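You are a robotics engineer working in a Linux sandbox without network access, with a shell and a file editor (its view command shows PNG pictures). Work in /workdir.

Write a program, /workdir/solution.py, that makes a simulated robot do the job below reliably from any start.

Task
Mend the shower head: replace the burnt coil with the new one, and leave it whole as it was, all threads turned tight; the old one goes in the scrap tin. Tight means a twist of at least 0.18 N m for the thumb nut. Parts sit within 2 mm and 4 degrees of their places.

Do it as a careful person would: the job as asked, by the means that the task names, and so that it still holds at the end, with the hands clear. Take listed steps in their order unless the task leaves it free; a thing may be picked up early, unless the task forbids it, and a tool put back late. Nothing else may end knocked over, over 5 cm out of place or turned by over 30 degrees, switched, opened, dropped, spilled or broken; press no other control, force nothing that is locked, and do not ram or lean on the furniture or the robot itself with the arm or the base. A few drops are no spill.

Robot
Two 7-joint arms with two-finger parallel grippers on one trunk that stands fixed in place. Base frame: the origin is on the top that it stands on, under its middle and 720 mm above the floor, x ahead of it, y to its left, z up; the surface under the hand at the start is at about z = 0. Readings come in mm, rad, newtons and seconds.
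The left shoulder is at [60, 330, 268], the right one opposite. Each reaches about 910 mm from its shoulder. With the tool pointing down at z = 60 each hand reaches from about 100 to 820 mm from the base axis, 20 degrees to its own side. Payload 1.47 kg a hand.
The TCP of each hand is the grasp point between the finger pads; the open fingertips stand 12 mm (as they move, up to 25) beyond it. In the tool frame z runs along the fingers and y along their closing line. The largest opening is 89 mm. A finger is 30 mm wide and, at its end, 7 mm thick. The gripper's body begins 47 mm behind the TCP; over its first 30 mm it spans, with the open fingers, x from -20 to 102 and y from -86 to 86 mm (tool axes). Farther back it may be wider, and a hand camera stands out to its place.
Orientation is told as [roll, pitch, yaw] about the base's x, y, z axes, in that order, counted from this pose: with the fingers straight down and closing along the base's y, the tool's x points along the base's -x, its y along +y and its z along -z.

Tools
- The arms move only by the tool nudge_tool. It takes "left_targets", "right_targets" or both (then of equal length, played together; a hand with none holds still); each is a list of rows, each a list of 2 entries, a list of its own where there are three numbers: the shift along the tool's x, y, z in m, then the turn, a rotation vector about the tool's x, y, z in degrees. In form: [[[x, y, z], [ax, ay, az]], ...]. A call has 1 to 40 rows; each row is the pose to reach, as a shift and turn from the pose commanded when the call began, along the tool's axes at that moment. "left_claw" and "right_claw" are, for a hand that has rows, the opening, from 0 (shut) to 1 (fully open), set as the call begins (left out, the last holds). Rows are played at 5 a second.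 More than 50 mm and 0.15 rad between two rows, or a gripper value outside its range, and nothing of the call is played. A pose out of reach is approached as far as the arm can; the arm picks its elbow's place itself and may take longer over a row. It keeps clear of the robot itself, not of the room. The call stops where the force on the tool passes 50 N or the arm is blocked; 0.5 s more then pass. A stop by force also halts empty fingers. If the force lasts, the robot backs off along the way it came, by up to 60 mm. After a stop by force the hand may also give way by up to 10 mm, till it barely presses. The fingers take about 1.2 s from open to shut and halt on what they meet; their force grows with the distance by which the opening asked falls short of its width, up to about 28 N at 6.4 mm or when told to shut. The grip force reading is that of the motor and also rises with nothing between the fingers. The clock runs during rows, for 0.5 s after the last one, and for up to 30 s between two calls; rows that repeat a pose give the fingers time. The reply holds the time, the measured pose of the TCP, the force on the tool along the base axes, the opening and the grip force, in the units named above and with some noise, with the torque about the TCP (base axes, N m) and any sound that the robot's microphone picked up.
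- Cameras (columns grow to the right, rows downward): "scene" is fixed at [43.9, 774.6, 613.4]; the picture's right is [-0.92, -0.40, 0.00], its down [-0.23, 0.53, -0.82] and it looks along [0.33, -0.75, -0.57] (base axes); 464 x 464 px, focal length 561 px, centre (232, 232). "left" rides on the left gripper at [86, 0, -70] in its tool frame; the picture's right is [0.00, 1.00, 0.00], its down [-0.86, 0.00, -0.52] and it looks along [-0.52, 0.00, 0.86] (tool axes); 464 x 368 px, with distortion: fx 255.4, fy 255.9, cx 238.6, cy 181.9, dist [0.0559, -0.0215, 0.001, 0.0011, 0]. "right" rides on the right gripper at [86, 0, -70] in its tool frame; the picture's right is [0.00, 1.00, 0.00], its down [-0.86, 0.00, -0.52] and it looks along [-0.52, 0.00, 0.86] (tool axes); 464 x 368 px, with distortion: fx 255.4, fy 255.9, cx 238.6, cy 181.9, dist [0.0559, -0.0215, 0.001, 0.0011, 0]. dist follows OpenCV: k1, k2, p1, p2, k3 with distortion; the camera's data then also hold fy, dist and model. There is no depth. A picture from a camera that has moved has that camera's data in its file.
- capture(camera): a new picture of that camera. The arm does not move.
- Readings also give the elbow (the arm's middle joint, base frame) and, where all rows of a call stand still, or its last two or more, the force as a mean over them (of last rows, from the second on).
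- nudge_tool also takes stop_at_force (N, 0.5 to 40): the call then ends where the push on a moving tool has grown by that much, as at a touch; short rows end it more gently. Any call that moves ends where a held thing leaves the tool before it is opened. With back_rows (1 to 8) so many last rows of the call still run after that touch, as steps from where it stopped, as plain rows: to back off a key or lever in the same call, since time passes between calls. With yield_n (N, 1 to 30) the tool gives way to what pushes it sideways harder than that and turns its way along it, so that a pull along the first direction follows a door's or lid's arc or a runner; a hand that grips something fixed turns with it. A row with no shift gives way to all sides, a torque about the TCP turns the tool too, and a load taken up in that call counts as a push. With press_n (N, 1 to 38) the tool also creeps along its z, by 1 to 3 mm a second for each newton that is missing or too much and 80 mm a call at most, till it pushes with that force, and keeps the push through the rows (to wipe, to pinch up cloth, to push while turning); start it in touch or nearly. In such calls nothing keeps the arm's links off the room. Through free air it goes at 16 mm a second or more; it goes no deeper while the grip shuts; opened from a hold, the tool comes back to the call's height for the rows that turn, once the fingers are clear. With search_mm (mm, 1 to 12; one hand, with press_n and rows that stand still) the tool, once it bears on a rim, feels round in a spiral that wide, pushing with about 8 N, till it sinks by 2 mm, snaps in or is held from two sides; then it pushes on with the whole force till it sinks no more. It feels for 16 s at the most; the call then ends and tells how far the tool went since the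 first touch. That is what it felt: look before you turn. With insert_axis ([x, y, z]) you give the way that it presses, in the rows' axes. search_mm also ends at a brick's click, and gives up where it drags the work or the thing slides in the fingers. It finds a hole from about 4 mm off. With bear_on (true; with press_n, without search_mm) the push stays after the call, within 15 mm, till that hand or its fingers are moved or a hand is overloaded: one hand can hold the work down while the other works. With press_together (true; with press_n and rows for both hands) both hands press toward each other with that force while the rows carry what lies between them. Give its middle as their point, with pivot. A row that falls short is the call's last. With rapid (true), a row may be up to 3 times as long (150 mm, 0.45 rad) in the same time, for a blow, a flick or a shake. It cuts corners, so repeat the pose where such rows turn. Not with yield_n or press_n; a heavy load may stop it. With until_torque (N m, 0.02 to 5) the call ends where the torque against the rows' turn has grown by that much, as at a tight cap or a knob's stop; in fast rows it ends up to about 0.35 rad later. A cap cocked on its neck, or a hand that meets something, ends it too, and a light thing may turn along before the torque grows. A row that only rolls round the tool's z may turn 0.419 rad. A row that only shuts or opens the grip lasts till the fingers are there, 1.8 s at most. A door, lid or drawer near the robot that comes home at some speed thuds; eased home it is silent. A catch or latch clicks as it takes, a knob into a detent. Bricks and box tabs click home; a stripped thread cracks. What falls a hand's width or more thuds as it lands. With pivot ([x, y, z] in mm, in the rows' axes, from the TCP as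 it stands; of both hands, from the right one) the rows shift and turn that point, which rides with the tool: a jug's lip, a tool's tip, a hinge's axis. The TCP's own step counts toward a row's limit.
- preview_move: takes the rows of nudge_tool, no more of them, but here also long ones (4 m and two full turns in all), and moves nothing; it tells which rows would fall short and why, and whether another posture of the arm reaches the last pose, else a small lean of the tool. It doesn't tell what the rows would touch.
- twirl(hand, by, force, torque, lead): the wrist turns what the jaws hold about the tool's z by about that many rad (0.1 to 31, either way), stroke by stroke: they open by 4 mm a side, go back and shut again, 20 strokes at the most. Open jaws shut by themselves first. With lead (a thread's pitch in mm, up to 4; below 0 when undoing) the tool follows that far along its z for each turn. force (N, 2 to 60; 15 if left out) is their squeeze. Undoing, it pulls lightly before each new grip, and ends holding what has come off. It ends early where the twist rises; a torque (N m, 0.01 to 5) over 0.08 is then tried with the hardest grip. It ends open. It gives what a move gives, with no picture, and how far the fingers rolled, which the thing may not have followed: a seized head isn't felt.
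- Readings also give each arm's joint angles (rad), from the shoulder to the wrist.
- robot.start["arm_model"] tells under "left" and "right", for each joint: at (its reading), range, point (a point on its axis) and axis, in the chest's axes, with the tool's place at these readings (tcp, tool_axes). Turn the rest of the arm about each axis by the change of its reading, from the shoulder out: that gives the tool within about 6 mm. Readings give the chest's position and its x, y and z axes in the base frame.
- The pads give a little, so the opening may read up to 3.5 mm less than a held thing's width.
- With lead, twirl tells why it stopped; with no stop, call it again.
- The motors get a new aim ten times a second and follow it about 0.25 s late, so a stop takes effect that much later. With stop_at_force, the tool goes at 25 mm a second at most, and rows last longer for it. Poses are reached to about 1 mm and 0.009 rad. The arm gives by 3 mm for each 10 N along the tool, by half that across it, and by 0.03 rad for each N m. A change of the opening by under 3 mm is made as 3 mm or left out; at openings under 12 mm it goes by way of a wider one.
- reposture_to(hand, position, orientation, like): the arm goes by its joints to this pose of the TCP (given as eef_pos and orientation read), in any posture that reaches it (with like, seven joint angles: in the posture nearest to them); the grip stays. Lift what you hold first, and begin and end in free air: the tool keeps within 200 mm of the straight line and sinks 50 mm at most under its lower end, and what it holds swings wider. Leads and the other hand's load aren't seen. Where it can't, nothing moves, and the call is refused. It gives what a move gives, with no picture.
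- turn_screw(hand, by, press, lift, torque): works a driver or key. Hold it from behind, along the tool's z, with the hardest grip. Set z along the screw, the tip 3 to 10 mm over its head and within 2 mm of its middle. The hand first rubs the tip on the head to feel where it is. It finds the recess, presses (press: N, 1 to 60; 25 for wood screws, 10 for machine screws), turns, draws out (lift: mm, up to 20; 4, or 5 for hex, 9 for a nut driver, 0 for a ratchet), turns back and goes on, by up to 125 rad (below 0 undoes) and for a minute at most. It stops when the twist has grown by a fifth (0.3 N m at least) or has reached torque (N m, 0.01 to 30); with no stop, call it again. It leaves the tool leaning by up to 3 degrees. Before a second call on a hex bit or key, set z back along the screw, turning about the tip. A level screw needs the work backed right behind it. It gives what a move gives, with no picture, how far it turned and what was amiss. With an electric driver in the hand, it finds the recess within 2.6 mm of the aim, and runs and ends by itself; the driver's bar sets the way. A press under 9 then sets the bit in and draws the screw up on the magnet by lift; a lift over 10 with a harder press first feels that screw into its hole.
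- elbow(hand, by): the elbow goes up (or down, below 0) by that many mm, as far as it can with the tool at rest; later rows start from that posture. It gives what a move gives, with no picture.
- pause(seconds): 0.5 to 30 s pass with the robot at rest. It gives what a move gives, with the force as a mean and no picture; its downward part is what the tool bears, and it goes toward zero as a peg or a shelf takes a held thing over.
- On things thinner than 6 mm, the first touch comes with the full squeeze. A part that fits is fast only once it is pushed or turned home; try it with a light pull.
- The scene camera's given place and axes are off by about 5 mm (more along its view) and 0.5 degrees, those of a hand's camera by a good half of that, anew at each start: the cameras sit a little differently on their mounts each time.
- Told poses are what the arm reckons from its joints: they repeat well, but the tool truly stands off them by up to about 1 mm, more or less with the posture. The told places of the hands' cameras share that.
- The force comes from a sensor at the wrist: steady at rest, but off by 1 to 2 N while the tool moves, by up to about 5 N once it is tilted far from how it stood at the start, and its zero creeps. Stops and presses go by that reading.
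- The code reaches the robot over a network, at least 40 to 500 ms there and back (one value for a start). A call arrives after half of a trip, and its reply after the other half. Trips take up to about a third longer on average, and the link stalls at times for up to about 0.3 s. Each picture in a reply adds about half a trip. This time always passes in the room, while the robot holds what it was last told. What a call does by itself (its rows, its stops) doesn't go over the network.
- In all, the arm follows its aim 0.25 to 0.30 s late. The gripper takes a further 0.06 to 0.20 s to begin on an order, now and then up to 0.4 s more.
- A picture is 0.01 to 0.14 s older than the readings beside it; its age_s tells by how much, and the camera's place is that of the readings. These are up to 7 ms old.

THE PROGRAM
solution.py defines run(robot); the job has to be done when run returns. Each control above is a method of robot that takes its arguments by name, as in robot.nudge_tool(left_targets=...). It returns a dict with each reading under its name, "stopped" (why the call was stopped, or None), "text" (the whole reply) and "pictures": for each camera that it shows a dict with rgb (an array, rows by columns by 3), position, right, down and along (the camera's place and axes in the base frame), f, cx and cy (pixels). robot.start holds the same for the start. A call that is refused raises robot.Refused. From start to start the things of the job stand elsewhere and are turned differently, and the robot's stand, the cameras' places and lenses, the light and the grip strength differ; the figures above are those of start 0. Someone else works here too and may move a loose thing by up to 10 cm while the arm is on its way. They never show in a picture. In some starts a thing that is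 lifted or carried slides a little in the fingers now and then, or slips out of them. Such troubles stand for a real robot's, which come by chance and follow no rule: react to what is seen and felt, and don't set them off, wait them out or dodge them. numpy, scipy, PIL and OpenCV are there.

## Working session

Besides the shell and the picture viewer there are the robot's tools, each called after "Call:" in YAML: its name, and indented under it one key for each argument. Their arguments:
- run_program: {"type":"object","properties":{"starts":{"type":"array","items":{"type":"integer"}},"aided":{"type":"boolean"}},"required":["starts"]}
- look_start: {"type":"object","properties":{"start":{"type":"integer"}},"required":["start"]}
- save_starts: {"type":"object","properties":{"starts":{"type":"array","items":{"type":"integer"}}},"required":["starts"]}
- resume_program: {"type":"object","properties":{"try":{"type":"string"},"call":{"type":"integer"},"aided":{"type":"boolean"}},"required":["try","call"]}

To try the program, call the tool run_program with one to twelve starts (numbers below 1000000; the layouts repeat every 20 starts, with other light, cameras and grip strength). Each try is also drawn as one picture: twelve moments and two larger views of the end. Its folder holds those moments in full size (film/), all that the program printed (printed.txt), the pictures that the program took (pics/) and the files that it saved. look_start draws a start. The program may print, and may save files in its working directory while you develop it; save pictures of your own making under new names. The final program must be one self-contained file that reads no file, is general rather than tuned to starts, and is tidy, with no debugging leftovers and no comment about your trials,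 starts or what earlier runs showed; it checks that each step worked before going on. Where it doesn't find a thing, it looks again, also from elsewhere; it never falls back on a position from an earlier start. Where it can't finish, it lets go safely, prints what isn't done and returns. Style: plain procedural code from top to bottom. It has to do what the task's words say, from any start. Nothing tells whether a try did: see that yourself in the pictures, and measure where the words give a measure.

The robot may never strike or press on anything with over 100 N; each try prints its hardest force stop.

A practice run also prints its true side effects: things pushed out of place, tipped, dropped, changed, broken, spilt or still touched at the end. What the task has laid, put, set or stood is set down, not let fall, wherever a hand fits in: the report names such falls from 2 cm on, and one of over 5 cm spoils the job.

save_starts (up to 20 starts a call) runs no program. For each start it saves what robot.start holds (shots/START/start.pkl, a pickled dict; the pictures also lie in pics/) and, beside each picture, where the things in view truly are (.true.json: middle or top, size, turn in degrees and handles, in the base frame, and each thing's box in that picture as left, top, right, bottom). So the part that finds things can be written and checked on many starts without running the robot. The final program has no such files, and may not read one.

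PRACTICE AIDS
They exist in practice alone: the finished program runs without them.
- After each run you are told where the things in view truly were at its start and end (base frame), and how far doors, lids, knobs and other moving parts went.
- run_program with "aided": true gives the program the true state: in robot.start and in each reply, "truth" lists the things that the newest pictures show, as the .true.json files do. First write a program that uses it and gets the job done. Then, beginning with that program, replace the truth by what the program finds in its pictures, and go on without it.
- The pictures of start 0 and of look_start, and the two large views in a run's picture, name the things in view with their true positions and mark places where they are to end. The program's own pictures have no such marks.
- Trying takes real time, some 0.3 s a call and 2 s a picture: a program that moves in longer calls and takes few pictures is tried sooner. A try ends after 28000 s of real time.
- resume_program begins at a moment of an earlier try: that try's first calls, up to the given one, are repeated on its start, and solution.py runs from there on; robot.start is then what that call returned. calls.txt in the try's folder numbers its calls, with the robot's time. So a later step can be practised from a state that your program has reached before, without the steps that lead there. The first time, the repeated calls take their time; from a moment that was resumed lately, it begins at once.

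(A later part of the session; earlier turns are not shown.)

View /workdir/pics/scenes_a.png

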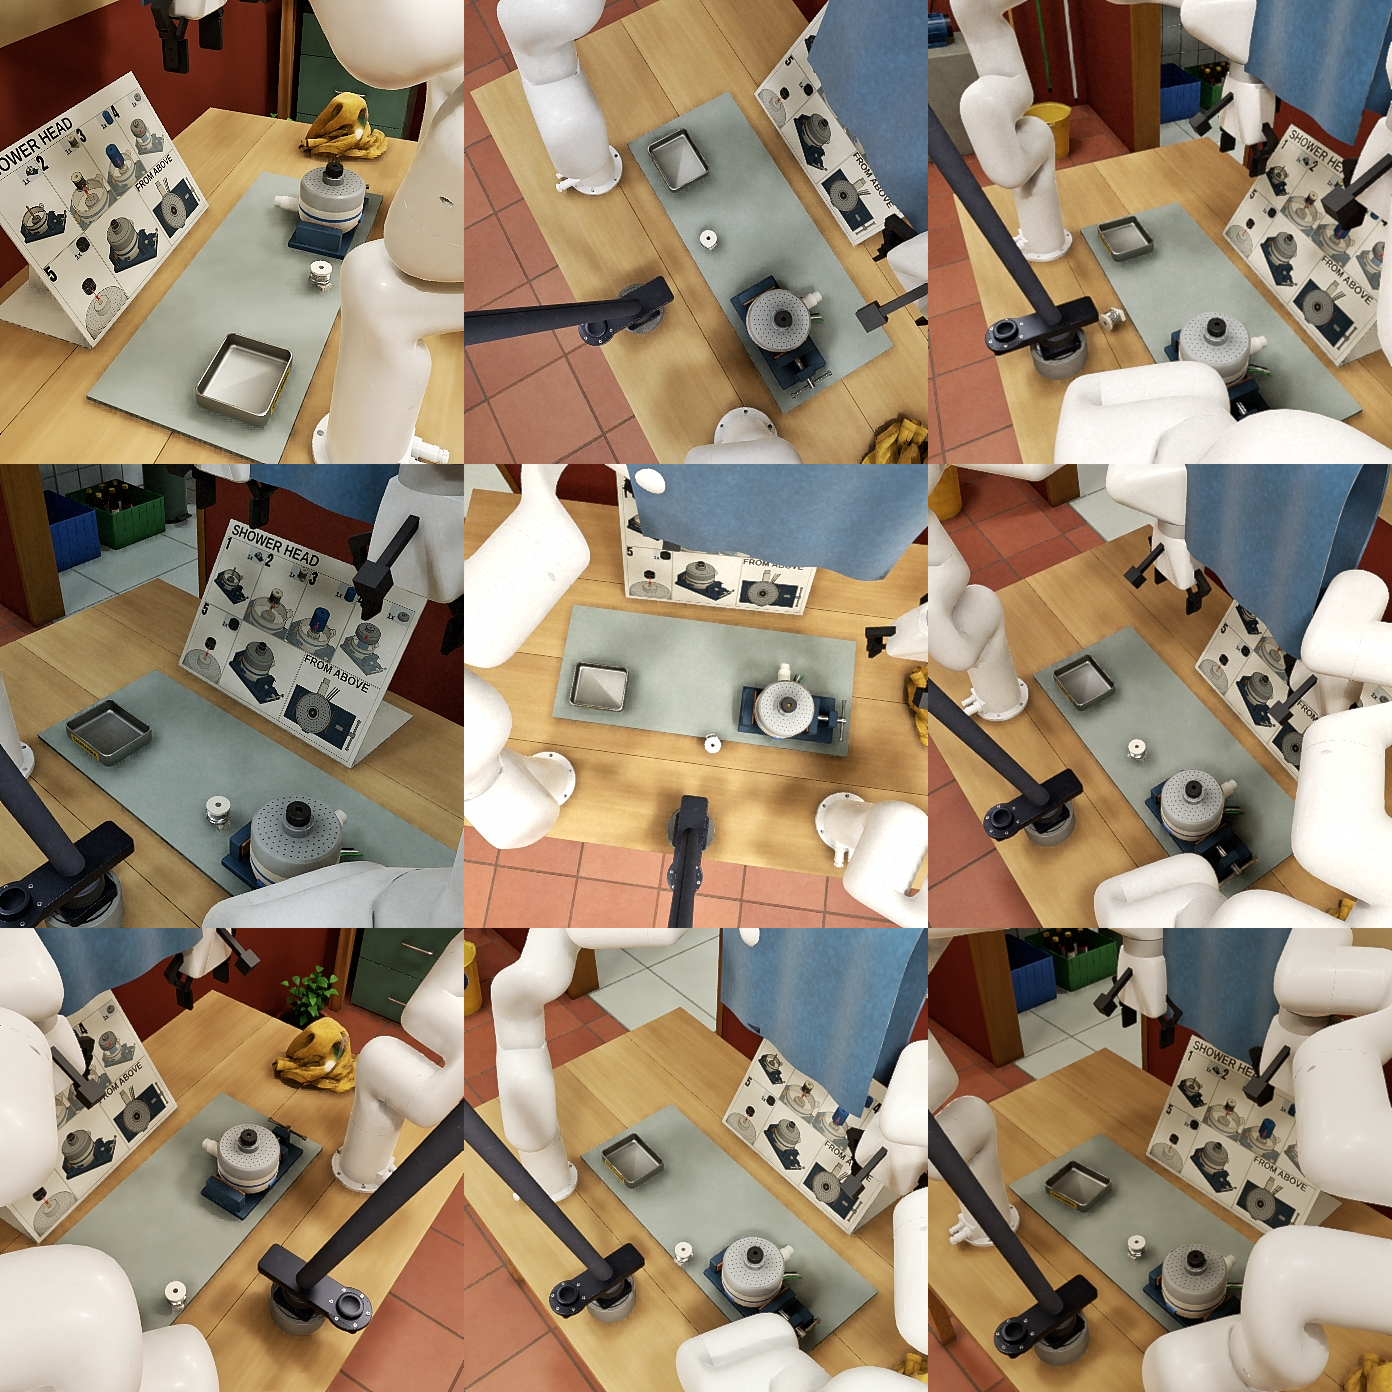

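View /workdir/pics/scenes_b.png

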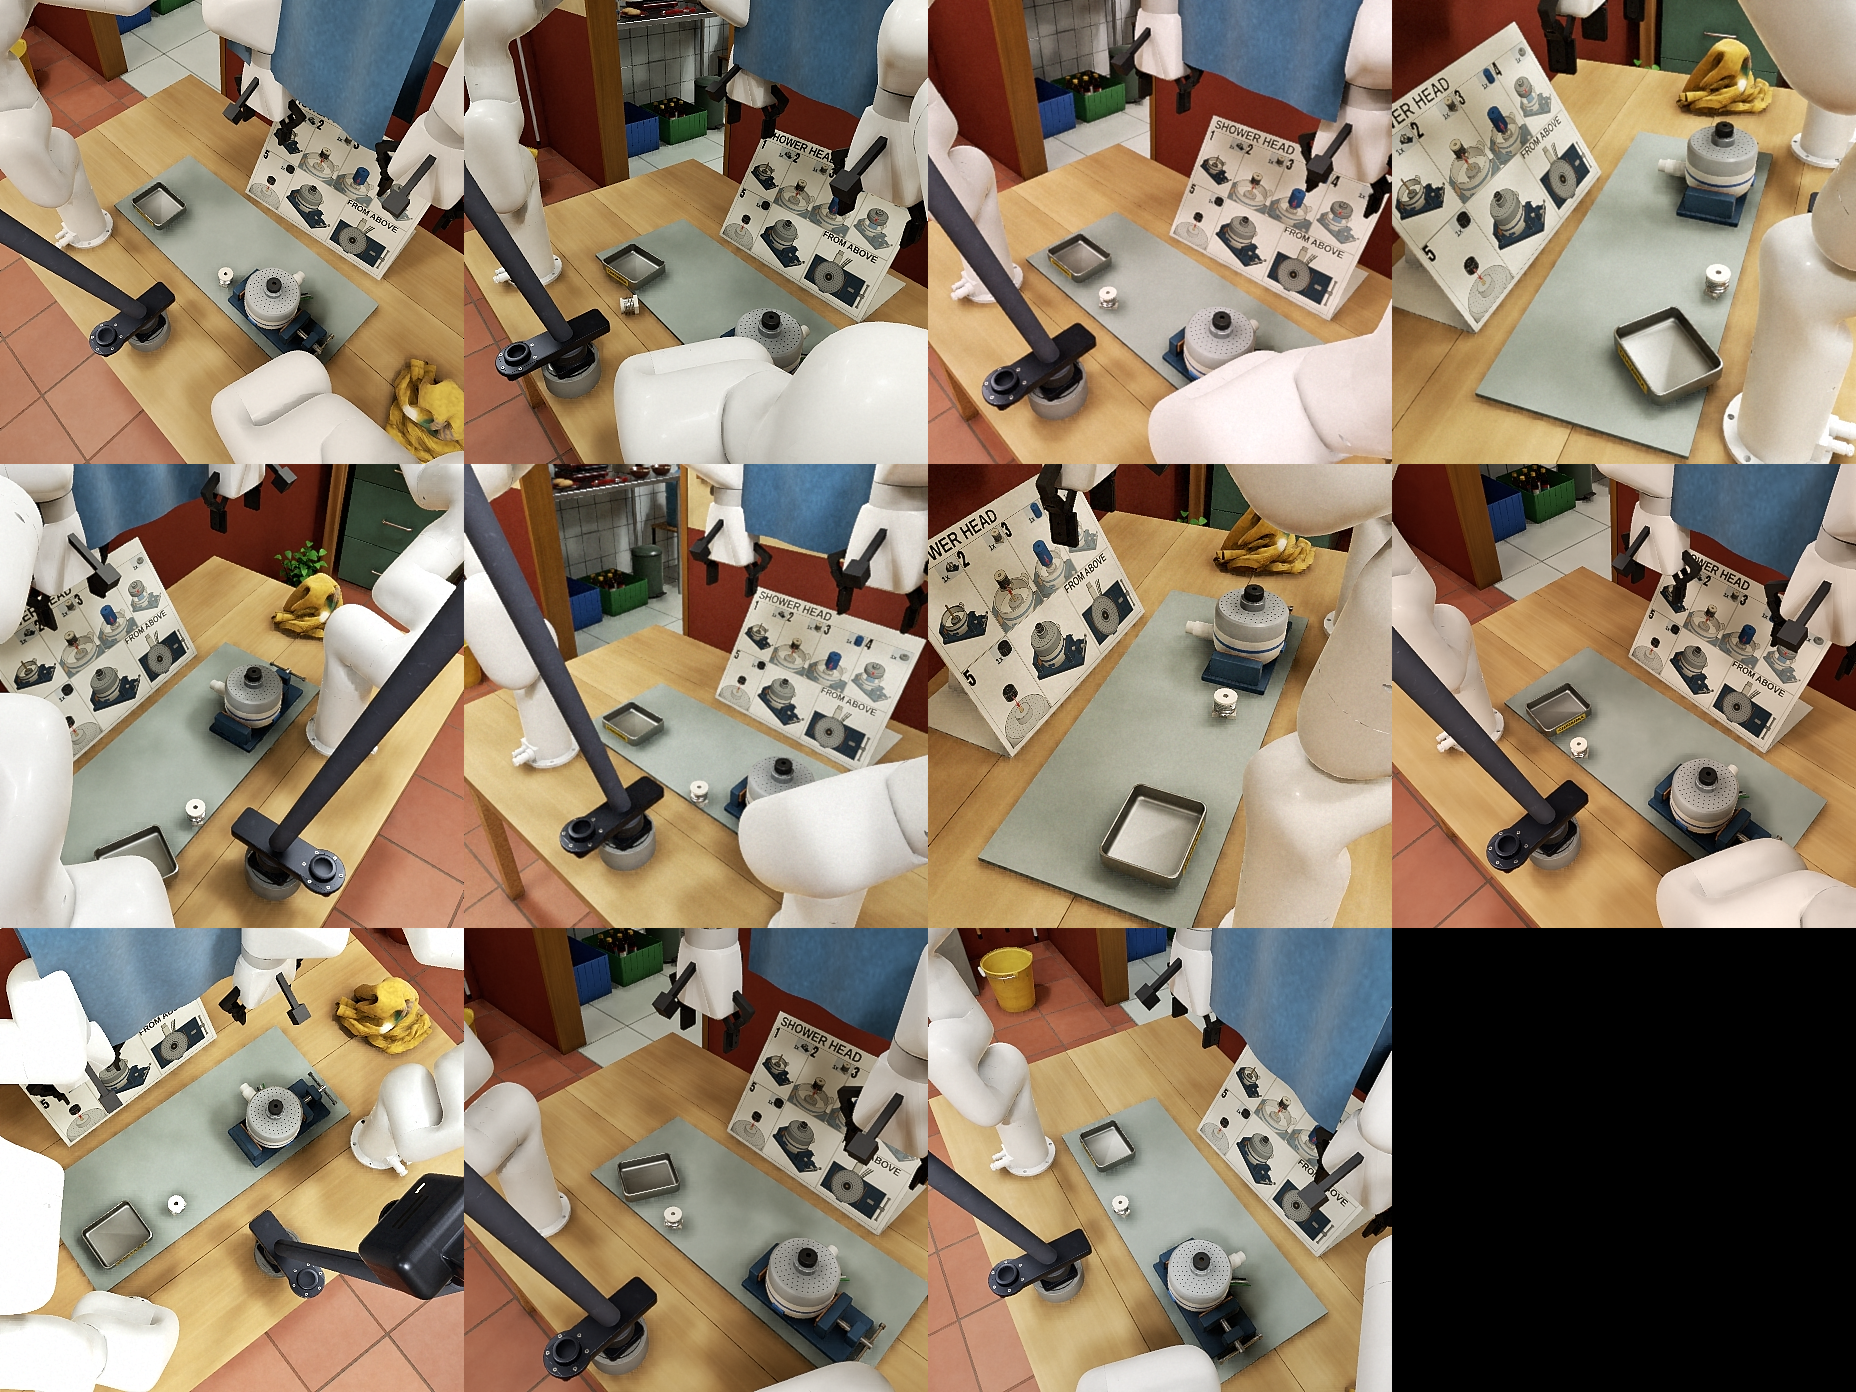

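```bash
cd /workdir; cat > /tmp/a.py <<'E'
import json,glob,pickle
for s in range(20):
    T={}
    for c in ['scene','left','right']:
        for t in json.load(open(f'shots/{s}/pics/000_{c}.true.json'))['things']:
            k=t['name']+('_top' if 'top' in t else '')
            T[k]=t
    print('start',s)
    for k,t in sorted(T.items()):
        if k in('spray plate','scrap tin_top'): continue
        t=dict(t); t.pop('box',0); t.pop('name')
        print('   ',k,list(t.values()))
    d=pickle.load(open(f'shots/{s}/start.pkl','rb'))
    print('   ',d['left_eef_pos'],d['right_eef_pos'],d['pictures']['scene']['position'], d['chest position'] if 'chest position' in d else '')
d=pickle.load(open(f'shots/0/start.pkl','rb'))
for k,v in d.items():
    if k!='pictures': print(k,repr(v))
print({k:(v if k!='rgb' else v.shape) for k,v in d['pictures']['left'].items()})
E
python3 /tmp/a.py
```

```text
start 0
    new coil [[195.0, 52.0, 27.0], [36.0, 33.0, 36.0], -32.0, 0, [9.0, 45.0]]
    scrap tin [[230.0, 295.0, 23.0], [120.0, 100.0, 28.0], -90.0, 0, [9.0, 37.0]]
    shower head body [[249.0, -140.0, 74.0], [230.0, 164.0, 129.0], -90.0, 0, [9.0, 138.0]]
    shower head leaflet [[563.0, 109.0, 133.0], [420.0, 193.0, 265.0], -89.0, 0, [0.0, 265.0]]
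    shower repair board [[285.0, 60.0, 5.0], [670.0, 270.0, 9.0], -90.0, 0, [0.0, 9.0]]
    thumb nut [[225.0, -110.0, 137.0], [30.0, 30.0, 16.0], -90.0, 0, [129.0, 145.0]]
    [366.6, 138.6, 402.2] [374.3, -115.1, 427.6] [ 43.9 774.6 613.4] [-0.1, -0.1, 268.1]
start 1
    new coil [[196.0, 55.0, 27.0], [36.0, 33.0, 36.0], -76.0, 0, [9.0, 45.0]]
    shower head body [[249.0, -190.0, 74.0], [230.0, 164.0, 129.0], -90.0, 0, [9.0, 138.0]]
    shower head leaflet [[564.0, 99.0, 133.0], [420.0, 193.0, 265.0], -90.0, 0, [0.0, 265.0]]
    shower repair board [[285.0, 10.0, 5.0], [670.0, 270.0, 9.0], -90.0, 0, [0.0, 9.0]]
    thumb nut [[225.0, -160.0, 137.0], [30.0, 30.0, 16.0], -90.0, 0, [129.0, 145.0]]
    [502.5, 88.4, 374.2] [340.8, -192.1, 396.4] [  63.9 -118.9 1009.8] [0.1, -0.1, 268.1]
start 2
    new coil [[114.0, 33.0, 17.0], [36.0, 33.0, 36.0], -71.0, 90, [-6.0, 40.0]]
    scrap tin [[230.0, 245.0, 23.0], [120.0, 100.0, 28.0], -90.0, 0, [9.0, 37.0]]
    shower head body [[249.0, -190.0, 74.0], [230.0, 164.0, 129.0], -90.0, 0, [9.0, 138.0]]
    shower head leaflet [[545.0, -32.0, 133.0], [420.0, 193.0, 265.0], -92.0, 0, [0.0, 265.0]]
    shower repair board [[285.0, 10.0, 5.0], [670.0, 270.0, 9.0], -90.0, 0, [0.0, 9.0]]
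    thumb nut [[225.0, -160.0, 137.0], [30.0, 30.0, 16.0], -90.0, 0, [129.0, 145.0]]
    yellow t-shirt [[285.0, -532.0, 38.0], [[370.0, -557.0, 2.0], [381.0, -471.0, 7.0], [207.0, -486.0, 2.0], [191.0, -603.0, 10.0]], 131.0, [[287.0, -605.0, 1.0], [277.0, -544.0, 1.0], [371.0, -477.0, 1.0], [205.0, -586.0, 1.0]], 0.18, [287.0, -452.0, 12.0]]
    [388.5, 47.4, 300.5] [359.0, -291.0, 362.3] [ -87.4 -582.4  738.8] [0.1, -0.2, 268.0]
start 3
    new coil [[227.0, -18.0, 27.0], [36.0, 33.0, 36.0], 77.0, 0, [9.0, 45.0]]
    scrap tin [[230.0, 245.0, 23.0], [120.0, 100.0, 28.0], -90.0, 0, [9.0, 37.0]]
    shower head body [[249.0, -190.0, 74.0], [230.0, 164.0, 129.0], -90.0, 0, [9.0, 138.0]]
    shower head leaflet [[557.0, 117.0, 133.0], [420.0, 193.0, 265.0], -91.0, 0, [0.0, 265.0]]
    shower repair board [[285.0, 10.0, 5.0], [670.0, 270.0, 9.0], -90.0, 0, [0.0, 9.0]]
    thumb nut [[225.0, -160.0, 137.0], [30.0, 30.0, 16.0], -90.0, 0, [129.0, 145.0]]
    [378.5, 101.6, 412.4] [334.3, -203.2, 381.2] [-212.1 -453.9  730.9] [0.1, 0.0, 268.0]
start 4
    new coil [[190.0, -23.0, 24.0], [36.0, 33.0, 36.0], 31.0, 21, [-1.0, 50.0]]
    scrap tin [[280.0, 245.0, 23.0], [120.0, 100.0, 28.0], -90.0, 0, [9.0, 37.0]]
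    shower head body [[299.0, -190.0, 74.0], [230.0, 164.0, 129.0], -90.0, 0, [9.0, 138.0]]
    shower head leaflet [[608.0, 18.0, 133.0], [420.0, 193.0, 265.0], -88.0, 0, [0.0, 265.0]]
    shower repair board [[335.0, 10.0, 5.0], [670.0, 270.0, 9.0], -90.0, 0, [0.0, 9.0]]
    thumb nut [[275.0, -160.0, 137.0], [30.0, 30.0, 16.0], -90.0, 0, [129.0, 145.0]]
    yellow t-shirt [[335.0, -532.0, 38.0], [[420.0, -557.0, 2.0], [431.0, -471.0, 7.0], [257.0, -486.0, 2.0], [241.0, -604.0, 10.0]], 131.0, [[337.0, -605.0, 1.0], [327.0, -544.0, 1.0], [421.0, -477.0, 1.0], [255.0, -586.0, 1.0]], 0.18, [337.0, -452.0, 12.0]]
    [527.4, 84.2, 347.9] [352.5, -299.6, 326.0] [ 109.3    4.4 1028.2] [0.0, 0.1, 268.1]
start 5
    new coil [[224.0, 24.0, 27.0], [36.0, 33.0, 36.0], -54.0, 0, [9.0, 45.0]]
    scrap tin [[230.0, 245.0, 23.0], [120.0, 100.0, 28.0], -90.0, 0, [9.0, 37.0]]
    shower head body [[249.0, -190.0, 74.0], [230.0, 164.0, 129.0], -90.0, 0, [9.0, 138.0]]
    shower head leaflet [[559.0, -63.0, 133.0], [420.0, 193.0, 265.0], -92.0, 0, [0.0, 265.0]]
    shower repair board [[285.0, 10.0, 5.0], [670.0, 270.0, 9.0], -90.0, 0, [0.0, 9.0]]
    thumb nut [[225.0, -160.0, 137.0], [30.0, 30.0, 16.0], -90.0, 0, [129.0, 145.0]]
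    yellow t-shirt [[285.0, -532.0, 38.0], [[370.0, -557.0, 2.0], [381.0, -471.0, 7.0], [207.0, -486.0, 2.0], [191.0, -603.0, 10.0]], 131.0, [[287.0, -605.0, 1.0], [277.0, -544.0, 1.0], [371.0, -477.0, 1.0], [205.0, -586.0, 1.0]], 0.18, [287.0, -452.0, 12.0]]
    [377.5, 104.5, 332.7] [393.0, -244.5, 325.1] [-152.7 -587.5 1159.8] [0.2, 0.1, 267.9]
start 6
    new coil [[169.0, 118.0, 27.0], [36.0, 33.0, 36.0], 137.0, 0, [9.0, 45.0]]
    scrap tin [[230.0, 245.0, 23.0], [120.0, 100.0, 28.0], -90.0, 0, [9.0, 37.0]]
    shower head body [[249.0, -190.0, 74.0], [230.0, 164.0, 129.0], -90.0, 0, [9.0, 138.0]]
    shower head leaflet [[554.0, -17.0, 133.0], [420.0, 193.0, 265.0], -87.0, 0, [0.0, 265.0]]
    shower repair board [[285.0, 10.0, 5.0], [670.0, 270.0, 9.0], -90.0, 0, [0.0, 9.0]]
    thumb nut [[225.0, -160.0, 137.0], [30.0, 30.0, 16.0], -90.0, 0, [129.0, 145.0]]
    yellow t-shirt [[285.0, -532.0, 38.0], [[370.0, -557.0, 2.0], [381.0, -471.0, 7.0], [207.0, -486.0, 2.0], [191.0, -603.0, 10.0]], 131.0, [[287.0, -605.0, 1.0], [277.0, -544.0, 1.0], [371.0, -477.0, 1.0], [205.0, -586.0, 1.0]], 0.18, [287.0, -452.0, 12.0]]
    [379.3, 96.5, 328.3] [391.3, -246.7, 336.0] [-148.5  380.3  896.4] [0.0, -0.1, 268.0]
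start 7
    new coil [[165.0, -23.0, 27.0], [36.0, 33.0, 36.0], 7.0, 0, [9.0, 45.0]]
    shower head body [[249.0, -190.0, 74.0], [230.0, 164.0, 129.0], -90.0, 0, [9.0, 138.0]]
    shower head leaflet [[574.0, 10.0, 133.0], [420.0, 193.0, 265.0], -91.0, 0, [0.0, 265.0]]
    shower repair board [[285.0, 10.0, 5.0], [670.0, 270.0, 9.0], -90.0, 0, [0.0, 9.0]]
    thumb nut [[225.0, -160.0, 137.0], [30.0, 30.0, 16.0], -90.0, 0, [129.0, 145.0]]
    yellow t-shirt [[285.0, -532.0, 38.0], [[370.0, -557.0, 2.0], [381.0, -471.0, 7.0], [207.0, -486.0, 2.0], [191.0, -603.0, 10.0]], 131.0, [[287.0, -605.0, 1.0], [277.0, -544.0, 1.0], [371.0, -477.0, 1.0], [205.0, -586.0, 1.0]], 0.18, [287.0, -452.0, 12.0]]
    [462.4, 25.2, 393.4] [372.0, -274.8, 332.7] [-245.7 -557.4 1141.3] [0.2, -0.1, 267.9]
start 8
    new coil [[228.0, 50.0, 27.0], [36.0, 33.0, 36.0], -175.0, 0, [9.0, 45.0]]
    scrap tin [[255.0, 272.0, 23.0], [120.0, 100.0, 28.0], -79.0, 0, [9.0, 37.0]]
    shower head body [[249.0, -140.0, 74.0], [230.0, 164.0, 129.0], -90.0, 0, [9.0, 138.0]]
    shower head leaflet [[551.0, 56.0, 133.0], [420.0, 193.0, 265.0], -88.0, 0, [0.0, 265.0]]
    shower repair board [[285.0, 60.0, 5.0], [670.0, 270.0, 9.0], -90.0, 0, [0.0, 9.0]]
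    thumb nut [[225.0, -110.0, 137.0], [30.0, 30.0, 16.0], -90.0, 0, [129.0, 145.0]]
    [359.4, 153.9, 423.5] [353.4, -167.8, 424.8] [-315.1 -576.9 1004.5] [-0.0, 0.0, 268.1]
start 9
    new coil [[207.0, -35.0, 27.0], [36.0, 33.0, 36.0], 23.0, 0, [9.0, 45.0]]
    scrap tin [[230.0, 245.0, 23.0], [120.0, 100.0, 28.0], -90.0, 0, [9.0, 37.0]]
    shower head body [[249.0, -190.0, 74.0], [230.0, 164.0, 129.0], -90.0, 0, [9.0, 138.0]]
    shower head leaflet [[552.0, -71.0, 133.0], [420.0, 193.0, 265.0], -85.0, 0, [0.0, 265.0]]
    shower repair board [[285.0, 10.0, 5.0], [670.0, 270.0, 9.0], -90.0, 0, [0.0, 9.0]]
    thumb nut [[225.0, -160.0, 137.0], [30.0, 30.0, 16.0], -90.0, 0, [129.0, 145.0]]
    yellow t-shirt [[285.0, -532.0, 38.0], [[370.0, -557.0, 2.0], [381.0, -471.0, 7.0], [207.0, -486.0, 2.0], [191.0, -603.0, 10.0]], 131.0, [[287.0, -605.0, 1.0], [277.0, -544.0, 1.0], [371.0, -477.0, 1.0], [205.0, -586.0, 1.0]], 0.18, [287.0, -452.0, 12.0]]
    [390.2, 33.9, 332.8] [360.0, -291.3, 401.2] [-111.  -379.7  896.7] [-0.0, 0.0, 268.0]
start 10
    new coil [[169.0, 82.0, 16.0], [36.0, 33.0, 36.0], -117.0, 90, [0.0, 33.0]]
    scrap tin [[241.0, 180.0, 23.0], [120.0, 100.0, 28.0], -81.0, 0, [9.0, 37.0]]
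    shower head body [[299.0, -240.0, 74.0], [230.0, 164.0, 129.0], -90.0, 0, [9.0, 138.0]]
    shower head leaflet [[606.0, -26.0, 133.0], [420.0, 193.0, 265.0], -87.0, 0, [0.0, 265.0]]
    shower repair board [[335.0, -40.0, 5.0], [670.0, 270.0, 9.0], -90.0, 0, [0.0, 9.0]]
    thumb nut [[275.0, -210.0, 137.0], [30.0, 30.0, 16.0], -90.0, 0, [129.0, 145.0]]
    yellow t-shirt [[335.0, -582.0, 38.0], [[420.0, -607.0, 2.0], [431.0, -521.0, 7.0], [257.0, -536.0, 2.0], [241.0, -654.0, 10.0]], 131.0, [[337.0, -655.0, 1.0], [327.0, -594.0, 1.0], [421.0, -527.0, 1.0], [255.0, -636.0, 1.0]], 0.18, [337.0, -502.0, 12.0]]
    [459.5, 55.1, 353.7] [345.6, -306.9, 355.9] [-175.3 -566.1  688.5] [-0.1, -0.0, 268.0]
start 11
    new coil [[191.0, 96.0, 27.0], [36.0, 33.0, 36.0], 132.0, 0, [9.0, 45.0]]
    scrap tin [[230.0, 245.0, 23.0], [120.0, 100.0, 28.0], -90.0, 0, [9.0, 37.0]]
    shower head body [[249.0, -190.0, 74.0], [230.0, 164.0, 129.0], -90.0, 0, [9.0, 138.0]]
    shower head leaflet [[562.0, -22.0, 133.0], [420.0, 193.0, 265.0], -86.0, 0, [0.0, 265.0]]
    shower repair board [[285.0, 10.0, 5.0], [670.0, 270.0, 9.0], -90.0, 0, [0.0, 9.0]]
    thumb nut [[225.0, -160.0, 137.0], [30.0, 30.0, 16.0], -90.0, 0, [129.0, 145.0]]
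    yellow t-shirt [[285.0, -532.0, 38.0], [[370.0, -557.0, 2.0], [381.0, -471.0, 7.0], [207.0, -486.0, 2.0], [191.0, -603.0, 10.0]], 131.0, [[287.0, -605.0, 1.0], [277.0, -544.0, 1.0], [371.0, -477.0, 1.0], [205.0, -586.0, 1.0]], 0.18, [287.0, -452.0, 12.0]]
    [371.3, 123.2, 389.9] [404.2, -225.2, 327.4] [-226.6 -474.5  723.2] [-0.1, 0.0, 267.9]
start 12
    new coil [[176.0, 126.0, 27.0], [36.0, 33.0, 36.0], 66.0, 0, [9.0, 45.0]]
    scrap tin [[210.0, 273.0, 23.0], [120.0, 100.0, 28.0], 136.0, 0, [9.0, 37.0]]
    shower head body [[249.0, -140.0, 74.0], [230.0, 164.0, 129.0], -90.0, 0, [9.0, 138.0]]
    shower head leaflet [[551.0, 90.0, 133.0], [420.0, 193.0, 265.0], -94.0, 0, [0.0, 265.0]]
    shower repair board [[285.0, 60.0, 5.0], [670.0, 270.0, 9.0], -90.0, 0, [0.0, 9.0]]
    thumb nut [[225.0, -110.0, 137.0], [30.0, 30.0, 16.0], -90.0, 0, [129.0, 145.0]]
    [362.7, 148.4, 361.8] [369.7, -128.2, 321.0] [ 99.6 772.2 644.3] [-0.0, -0.0, 268.1]
start 13
    new coil [[168.0, 0.0, 27.0], [36.0, 33.0, 36.0], 135.0, 0, [9.0, 45.0]]
    scrap tin [[188.0, 134.0, 23.0], [120.0, 100.0, 28.0], 63.0, 0, [9.0, 37.0]]
    shower head body [[249.0, -290.0, 74.0], [230.0, 164.0, 129.0], -90.0, 0, [9.0, 138.0]]
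    shower head leaflet [[546.0, -143.0, 133.0], [420.0, 193.0, 265.0], -90.0, 0, [0.0, 265.0]]
    shower repair board [[285.0, -90.0, 5.0], [670.0, 270.0, 9.0], -90.0, 0, [0.0, 9.0]]
    thumb nut [[225.0, -260.0, 137.0], [30.0, 30.0, 16.0], -90.0, 0, [129.0, 145.0]]
    [391.2, -12.6, 382.2] [322.2, -332.3, 415.1] [-179.9  358.7  857.2] [-0.2, -0.2, 268.0]
start 14
    new coil [[162.0, -24.0, 27.0], [36.0, 33.0, 36.0], 76.0, 0, [9.0, 45.0]]
    scrap tin [[230.0, 245.0, 23.0], [120.0, 100.0, 28.0], -90.0, 0, [9.0, 37.0]]
    shower head body [[249.0, -190.0, 74.0], [230.0, 164.0, 129.0], -90.0, 0, [9.0, 138.0]]
    shower head leaflet [[553.0, -19.0, 133.0], [420.0, 193.0, 265.0], -93.0, 0, [0.0, 265.0]]
    shower repair board [[285.0, 10.0, 5.0], [670.0, 270.0, 9.0], -90.0, 0, [0.0, 9.0]]
    thumb nut [[225.0, -160.0, 137.0], [30.0, 30.0, 16.0], -90.0, 0, [129.0, 145.0]]
    [381.0, 90.9, 358.7] [324.2, -219.2, 402.4] [-318.4 -443.5  665.4] [-0.0, 0.1, 268.0]
start 15
    new coil [[219.0, -13.0, 27.0], [36.0, 33.0, 36.0], -167.0, 0, [9.0, 45.0]]
    scrap tin [[230.0, 245.0, 23.0], [120.0, 100.0, 28.0], -90.0, 0, [9.0, 37.0]]
    shower head body [[249.0, -190.0, 74.0], [230.0, 164.0, 129.0], -90.0, 0, [9.0, 138.0]]
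    shower head leaflet [[552.0, -34.0, 133.0], [420.0, 193.0, 265.0], -94.0, 0, [0.0, 265.0]]
    shower repair board [[285.0, 10.0, 5.0], [670.0, 270.0, 9.0], -90.0, 0, [0.0, 9.0]]
    thumb nut [[225.0, -160.0, 137.0], [30.0, 30.0, 16.0], -90.0, 0, [129.0, 145.0]]
    [383.0, 82.5, 337.1] [313.1, -235.2, 392.6] [ 54.3 693.5 654.3] [0.1, -0.2, 267.9]
start 16
    new coil [[167.0, 107.0, 27.0], [36.0, 33.0, 36.0], 132.0, 0, [9.0, 45.0]]
    scrap tin [[213.0, 223.0, 23.0], [120.0, 100.0, 28.0], -9.0, 0, [9.0, 37.0]]
    shower head body [[249.0, -190.0, 74.0], [230.0, 164.0, 129.0], -90.0, 0, [9.0, 138.0]]
    shower head leaflet [[548.0, 29.0, 133.0], [420.0, 193.0, 265.0], -94.0, 0, [0.0, 265.0]]
    shower repair board [[285.0, 10.0, 5.0], [670.0, 270.0, 9.0], -90.0, 0, [0.0, 9.0]]
    thumb nut [[225.0, -160.0, 137.0], [30.0, 30.0, 16.0], -90.0, 0, [129.0, 145.0]]
    [379.8, 94.6, 326.2] [325.0, -218.6, 389.2] [-204.5 -363.8  817.2] [0.1, -0.1, 268.0]
start 17
    new coil [[206.0, 110.0, 27.0], [36.0, 33.0, 36.0], -78.0, 0, [9.0, 45.0]]
    scrap tin [[230.0, 245.0, 23.0], [120.0, 100.0, 28.0], -90.0, 0, [9.0, 37.0]]
    shower head body [[249.0, -190.0, 74.0], [230.0, 164.0, 129.0], -90.0, 0, [9.0, 138.0]]
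    shower head leaflet [[566.0, 16.0, 133.0], [420.0, 193.0, 265.0], -87.0, 0, [0.0, 265.0]]
    shower repair board [[285.0, 10.0, 5.0], [670.0, 270.0, 9.0], -90.0, 0, [0.0, 9.0]]
    thumb nut [[225.0, -160.0, 137.0], [30.0, 30.0, 16.0], -90.0, 0, [129.0, 145.0]]
    [371.0, 125.6, 409.4] [337.4, -199.3, 357.8] [ -93.1  191.5 1335.8] [-0.1, 0.1, 267.8]
start 18
    new coil [[232.0, 111.0, 27.0], [36.0, 33.0, 36.0], -56.0, 0, [9.0, 45.0]]
    scrap tin [[274.0, 233.0, 23.0], [120.0, 100.0, 28.0], 152.0, 0, [9.0, 37.0]]
    shower head body [[299.0, -190.0, 74.0], [230.0, 164.0, 129.0], -90.0, 0, [9.0, 138.0]]
    shower head leaflet [[605.0, 12.0, 133.0], [420.0, 193.0, 265.0], -92.0, 0, [0.0, 265.0]]
    shower repair board [[335.0, 10.0, 5.0], [670.0, 270.0, 9.0], -90.0, 0, [0.0, 9.0]]
    thumb nut [[275.0, -160.0, 137.0], [30.0, 30.0, 16.0], -90.0, 0, [129.0, 145.0]]
    [362.5, 147.9, 376.0] [338.9, -196.0, 343.4] [-162.2 -340.7  806. ] [-0.1, -0.2, 267.9]
start 19
    new coil [[179.0, 74.0, 27.0], [36.0, 33.0, 36.0], 111.0, 0, [9.0, 45.0]]
    scrap tin [[230.0, 245.0, 23.0], [120.0, 100.0, 28.0], -90.0, 0, [9.0, 37.0]]
    shower head body [[249.0, -190.0, 74.0], [230.0, 164.0, 129.0], -90.0, 0, [9.0, 138.0]]
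    shower head leaflet [[563.0, -12.0, 133.0], [420.0, 193.0, 265.0], -86.0, 0, [0.0, 265.0]]
    shower repair board [[285.0, 10.0, 5.0], [670.0, 270.0, 9.0], -90.0, 0, [0.0, 9.0]]
    thumb nut [[225.0, -160.0, 137.0], [30.0, 30.0, 16.0], -90.0, 0, [129.0, 145.0]]
    yellow t-shirt [[285.0, -532.0, 38.0], [[370.0, -557.0, 2.0], [381.0, -471.0, 7.0], [207.0, -486.0, 2.0], [191.0, -603.0, 10.0]], 131.0, [[287.0, -605.0, 1.0], [277.0, -544.0, 1.0], [371.0, -477.0, 1.0], [205.0, -586.0, 1.0]], 0.18, [287.0, -452.0, 12.0]]
    [372.5, 119.7, 400.0] [382.7, -260.6, 345.7] [ -11.1 -424.   888.3] [-0.1, -0.0, 268.0]
stopped None
text 'clock: 0.0\nleft_eef_pos: [366.6, 138.6, 402.2]\nleft_orientation: [0.0, 0.0, 0.002]\nleft_ft_force: [0.0, 0.0, -0.1]\nleft_ft_torque: [0.01, -0.01, 0.0]\nleft_opening: 88.8\nleft_finger_force: 0.1\nleft_joint angles: [1.012, -0.389, -0.342, 1.897, -0.127, 1.613, -2.45]\nleft_elbow: [40.1, 395.1, 558.1]\nright_eef_pos: [374.3, -115.1, 427.6]\nright_orientation: [0.0, 0.002, 0.0]\nright_ft_force: [-0.1, 0.1, 0.0]\nright_ft_torque: [-0.01, -0.02, 0.0]\nright_opening: 88.8\nright_finger_force: 0.0\nright_joint angles: [0.963, -0.288, -0.286, 1.747, -0.08, 1.672, -2.463]\nright_elbow: [52.1, -367.0, 563.0]\nchest position: [-0.1, -0.1, 268.1]\nchest axes: [[1.0, -0.0002, 0.0], [0.0002, 1.0, 0.0], [0.0, 0.0, 1.0]]'
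clock 0.0
left_eef_pos [366.6, 138.6, 402.2]
left_orientation [0.0, 0.0, 0.002]
left_ft_force [0.0, 0.0, -0.1]
left_ft_torque [0.01, -0.01, 0.0]
left_opening 88.8
left_finger_force 0.1
left_joint angles [1.012, -0.389, -0.342, 1.897, -0.127, 1.613, -2.45]
left_elbow [40.1, 395.1, 558.1]
right_eef_pos [374.3, -115.1, 427.6]
right_orientation [0.0, 0.002, 0.0]
right_ft_force [-0.1, 0.1, 0.0]
right_ft_torque [-0.01, -0.02, 0.0]
right_opening 88.8
right_finger_force 0.0
right_joint angles [0.963, -0.288, -0.286, 1.747, -0.08, 1.672, -2.463]
right_elbow [52.1, -367.0, 563.0]
chest position [-0.1, -0.1, 268.1]
chest axes [[1.0, -0.0002, 0.0], [0.0002, 1.0, 0.0], [0.0, 0.0, 1.0]]
arm_model {'left': {'at': [1.01299, -0.38991, -0.34208, 1.89787, -0.12811, 1.61234, -2.45044], 'range': [[-3.05433, 3.05433], [-2.02458, 2.05949], [-3.05433, 3.05433], [-0.05236, 3.15905], [-3.05433, 3.05433], [-1.65806, 3.10669], [-3.05433, 3.05433]], 'point': [[60.0, 330.0, 0.0], [60.0, 330.0, 0.0], [1.1, 424.5, 271.0], [40.2, 395.0, 289.8], [308.0, 187.0, 381.0], [308.0, 187.0, 381.0], [366.7, 138.6, 284.1]], 'axis': [[0.0, 0.0, -1.0], [0.8484, 0.5293, 0.0], [0.2012, -0.3225, -0.9249], [0.635, 0.7619, -0.1275], [-0.7709, 0.6356, -0.042], [0.6361, 0.7716, 0.0001], [-0.0005, 0.0002, 1.0]], 'slides': [False, False, False, False, False, False, False], 'tcp': [366.8, 138.6, 134.3], 'tool_axes': [[-1.0, -0.0018, -0.0005], [-0.0018, 1.0, -0.0002], [0.0005, -0.0002, -1.0]]}, 'right': {'at': [0.96307, -0.28746, -0.28676, 1.74673, -0.08046, 1.67203, -2.46196], 'range': [[-3.05433, 3.05433], [-2.02458, 2.05949], [-3.05433, 3.05433], [-0.05236, 3.15905], [-3.05433, 3.05433], [-1.65806, 3.10669], [-3.05433, 3.05433]], 'point': [[60.0, -330.0, 0.0], [60.0, -330.0, 0.0], [12.6, -398.2, 281.0], [52.3, -367.0, 295.3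], [315.4, -162.7, 406.4], [315.4, -162.7, 406.4], [374.4, -115.0, 309.3]], 'axis': [[0.0, 0.0, 1.0], [-0.8209, 0.5711, 0.0], [-0.1619, -0.2328, 0.959], [-0.6325, 0.7704, 0.0802], [0.7741, 0.6251, 0.1], [-0.6283, 0.778, 0.0003], [-0.001, -0.0004, -1.0]], 'slides': [False, False, False, False, False, False, False], 'tcp': [374.3, -115.0, 159.5], 'tool_axes': [[-1.0, 0.0003, 0.001], [0.0003, 1.0, -0.0004], [-0.001, -0.0004, -1.0]]}}
{'position': array([280. , 138.2, 472.6]), 'right': array([1.0e-04, 1.0e+00, 1.9e-03]), 'down': array([ 0.8557, -0.0011,  0.5175]), 'along': array([ 0.5175,  0.0015, -0.8557]), 'f': 255.4, 'cx': 238.6, 'cy': 181.9, 'fy': 255.9, 'dist': array([ 0.0559, -0.0215,  0.001 ,  0.0011,  0.    ]), 'model': 'radial', 'age_s': 0.018, 'rgb': (368, 464, 3)}
```

```bash
cd /workdir; cat > /tmp/m.py <<'E'
import cv2,numpy as np
a=cv2.imread('shots/3/pics/000_scene.png')[40:320,170:430]
b=cv2.imread('shots/15/pics/000_scene.png')[20:300,0:260]
cv2.imwrite('pics/leaf.png',cv2.resize(np.hstack([a,b]),None,fx=3.5,fy=3.5,interpolation=cv2.INTER_CUBIC))
E
python3 /tmp/m.py
```

```text
(no output)
```

View /workdir/pics/leaf.png

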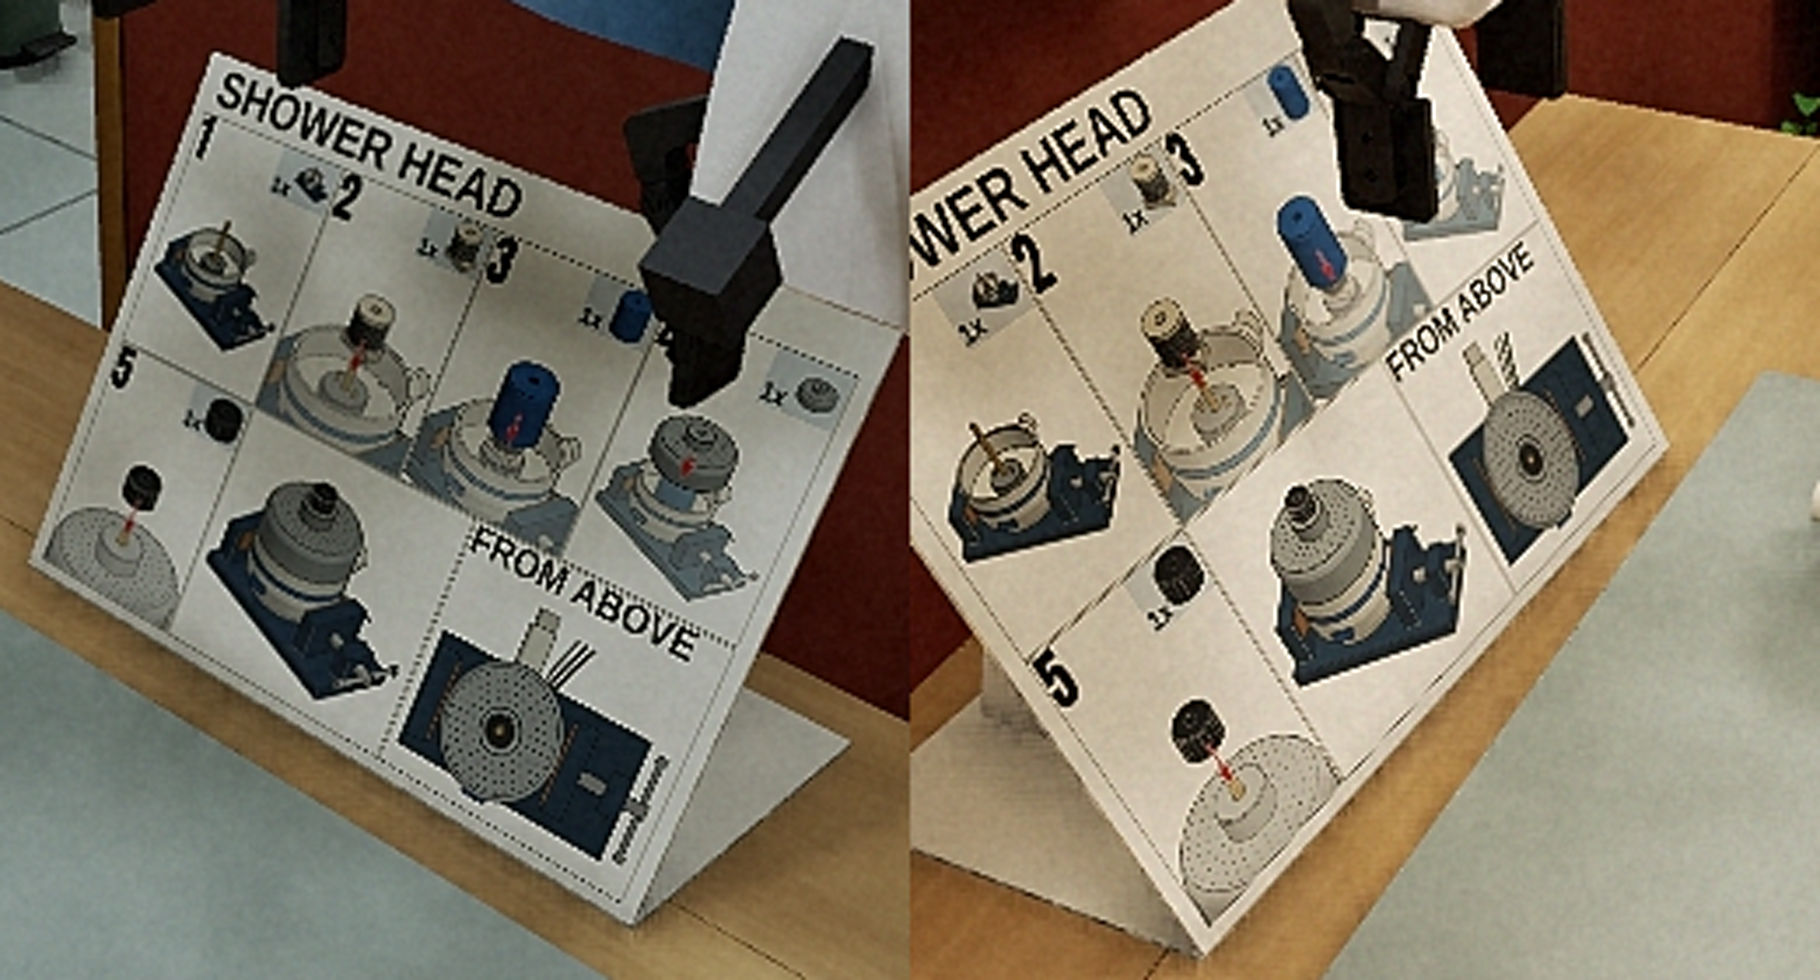

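```bash
mkdir -p /workdir/dev; cd /workdir; cat > dev/lib0.py <<'E'
import numpy as np, cv2, pickle, json
from scipy.spatial.transform import Rotation as Rot
R0 = np.diag([-1., 1., -1.])
S = {}
def take(r):
    S['r'] = r
    return r
def pose(hand):
    r = S['r']
    return np.array(r[hand+'_eef_pos'], float), Rot.from_euler('xyz', r[hand+'_orientation']).as_matrix() @ R0
def down(yaw=0, pitch=0, roll=0):
    return Rot.from_euler('xyz', [roll, pitch, yaw], degrees=True).as_matrix() @ R0
def rows_to(hand, p, R=None, step=40., astep=7.5, hold=0):
    p0, Ra = pose(hand)
    R = Ra if R is None else R
    d = Ra.T @ (np.array(p, float) - p0)
    w = Rot.from_matrix(Ra.T @ R).as_rotvec(degrees=True)
    n = int(max(1, np.ceil(np.linalg.norm(d)/step), np.ceil(np.linalg.norm(w)/astep)))
    rows = [[(d*i/n/1000).tolist(), (w*i/n).tolist()] for i in range(1, n+1)]
    return rows + [rows[-1]]*hold
def show(tag, hand):
    r = S['r']
    print(tag, 't', r['clock'], r[hand+'_eef_pos'], np.round(np.degrees(r[hand+'_orientation']),1), 'F', r[hand+'_ft_force'], 'T', r[hand+'_ft_torque'], 'op', r[hand+'_opening'], r[hand+'_finger_force'], 'stop', r['stopped'], list(r.get('pictures', {})), 'q', r[hand+'_joint angles'])
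def move(hand, p, R=None, claw=None, step=40., astep=7.5, hold=0, **kw):
    rows = rows_to(hand, p, R, step, astep, hold)
    a = {hand+'_targets': rows[:40]}
    if claw is not None: a[hand+'_claw'] = claw
    r = take(S['robot'].nudge_tool(**a, **kw))
    show('move', hand)
    if len(rows) > 40 and not r['stopped']:
        return move(hand, p, R, None, step, astep, hold, **kw)
    return r
def grip(hand, mm):
    r = take(S['robot'].nudge_tool(**{hand+'_targets': [[[0,0,0],[0,0,0]]], hand+'_claw': mm/89.}))
    show('grip', hand)
    return r
def snap(cam, name=None):
    r = take(S['robot'].capture(camera=cam))
    if name:
        pickle.dump(r, open(name+'.pkl', 'wb'))
    if 'truth' in r: print('truth', json.dumps([{k:v for k,v in t.items() if k!='box'} for t in r['truth'] if 'leaflet' not in t['name'] and 'board' not in t['name'] and 'shirt' not in t['name']]))
    return r['pictures'][cam]
def begin(robot):
    S['robot'] = robot
    take(robot.start)
E
cat > dev/e1.py <<'E'
def run(robot):
    begin(robot)
    move('right', [330,-200,400], down(0))
    print(S['r']['text'])
    for y,z in [(200,260),(60,260)]:
        move('left', [450,y,z], down(0,-25), hold=2)
        snap('left')
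    move('left', [400,200,170], down(0,-25), hold=2)
    snap('left')
    move('left', [400,60,170], down(0,-25), hold=2)
    snap('left')
    move('left', [330,200,250], down(0,0))
    move('left', [195,52,200], down(-60,0), hold=2)
    snap('left')
    move('left', [195,52,70], down(-60,0), hold=2)
    snap('left')
    move('left', [195,52,70], down(-110,0), hold=2)
    snap('left')
    move('left', [195,52,250], down(-60,0))
    move('left', [330,250,350], down(0,0))
    move('right', [225,-110,300], down(30), hold=2)
    snap('right')
    move('right', [225,-110,175], down(30), hold=2)
    snap('right')
    move('right', [225,-110,175], down(120), hold=2)
    snap('right')
    print(S['r']['text'])
E
cat dev/lib0.py dev/e1.py > solution.py
```

```text
(no output)
```

Call:
run_program:
  starts: [0]
  aided: true

```text
start 0: the program crashed; ended at 5 s after 3 calls; force stops 0; side effects: none; picture: runs/002_start0/film.png
truly, at the start (base frame, mm): spray plate middle [225.0, -110.0, 103.0], turned -90.0 degrees; new coil middle [195.0, 52.0, 27.0], turned -32.0 degrees; thumb nut middle [225.0, -110.0, 137.0], turned -90.0 degrees; scrap tin top [230.0, 295.0, 13.0], turned -90.0 degrees; shower head leaflet middle [563.0, 109.0, 133.0], turned -89.0 degrees; shower repair board middle [285.0, 60.0, 5.0], turned -90.0 degrees; shower head body middle [249.0, -140.0, 74.0], turned -90.0 degrees; scrap tin middle [230.0, 295.0, 23.0], turned -90.0 degrees
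truly, at the end (base frame, mm): spray plate middle [225.0, -110.0, 103.0], turned -90.0 degrees; new coil middle [195.0, 52.0, 27.0], turned -32.0 degrees; thumb nut middle [225.0, -110.0, 137.0], turned -90.0 degrees; scrap tin top [230.0, 295.0, 13.0], turned -90.0 degrees; shower head leaflet middle [563.0, 109.0, 133.0], turned -89.0 degrees; shower repair board middle [285.0, 60.0, 5.0], turned -90.0 degrees; scrap tin middle [230.0, 295.0, 23.0], turned -90.0 degrees; shower head body middle [249.0, -140.0, 74.0], turned -90.0 degrees
.5
left_eef_pos: [366.6, 138.5, 402.2]
left_orientation: [0.0, 0.0, 0.002]
left_ft_force: [0.0, -0.2, 0.0]
left_ft_torque: [0.02, 0.0, 0.0]
left_opening: 88.8
left_finger_force: 0.1
left_joint angles: [1.012, -0.389, -0.342, 1.897, -0.127, 1.613, -2.45]
left_elbow: [40.1, 395.1, 558.1]
right_eef_pos: [330.1, -199.8, 399.5]
right_orientation: [0.0, 0.0, 0.0]
right_ft_force: [0.0, 0.1, 0.1]
right_ft_torque: [0.01, 0.0, 0.0]
right_opening: 88.8
right_finger_force: 0.1
right_joint angles: [0.902, -0.6, -0.29, 2.056, -0.162, 1.663, -2.496]
right_elbow: [-5.1, -437.0, 538.0]
right joints allow a turn about the tool's z of: [6.283, -1.92]
chest position: [-0.1, -0.1, 268.1]
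chest axes: [[1.0, -0.0001, 0.0], [0.0001, 1.0, 0.0], [0.0, 0.0, 1.0]]
move t 4.0 [450.1, 200.4, 260.0] [ -0.1 -25.1  -0.1] F [-0.2, 0.1, -0.2] T [0.0, -0.04, -0.02] op 88.8 0.1 stop None [] q [0.822, -0.539, -0.403, 2.543, -0.562, 0.764, -2.368]
truth [{"name": "spray plate", "centre": [225.0, -110.0, 103.0], "size": [116.0, 116.0, 51.0], "yaw": -90.0, "tilt": 0, "foot_top_z": [78.0, 129.0]}, {"name": "new coil", "centre": [195.0, 52.0, 27.0], "size": [36.0, 33.0, 36.0], "yaw": -32.0, "tilt": 0, "foot_top_z": [9.0, 45.0]}, {"name": "thumb nut", "centre": [225.0, -110.0, 137.0], "size": [30.0, 30.0, 16.0], "yaw": -90.0, "tilt": 0, "foot_top_z": [129.0, 145.0]}, {"name": "scrap tin", "top": [230.0, 295.0, 13.0], "size": [108.0, 88.0], "yaw": -90.0}, {"name": "scrap tin", "centre": [230.0, 295.0, 23.0], "size": [120.0, 100.0, 28.0], "yaw": -90.0, "tilt": 0, "foot_top_z": [9.0, 37.0]}, {"name": "shower head body", "centre": [249.0, -140.0, 74.0], "size": [230.0, 164.0, 129.0], "yaw": -90.0, "tilt": 0, "foot_top_z": [9.0, 138.0]}]
Traceback (most recent call last):
  File "solution.py", line 51, in run
    move('left', [450,y,z], down(0,-25), hold=2)
    ~~~~^^^^^^^^^^^^^^^^^^^^^^^^^^^^^^^^^^^^^^^^
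  File "solution.py", line 25, in move
    rows = rows_to(hand, p, R, step, astep, hold)
  File "solution.py", line 14, in rows_to
    p0, Ra = pose(hand)
             ~~~~^^^^^^
  File "solution.py", line 10, in pose
    return np.array(r[hand+'_eef_pos'], float), Rot.from_euler('xyz', r[hand+'_orientation']).as_matrix() @ R0
                    ~^^^^^^^^^^^^^^^^^
KeyError: 'left_eef_pos'
```

```bash
cd /workdir; python3 - <<'E'
s=open('dev/lib0.py').read()
s=s.replace("    S['r'] = r\n","    S.setdefault('r', {}).update(r)\n")
s=s.replace("    if 'truth' in r: print","    if name and 'truth' in r: print")
open('dev/lib0.py','w').write(s)
E
cat dev/lib0.py dev/e1.py > solution.py
```

```text
(no output)
```

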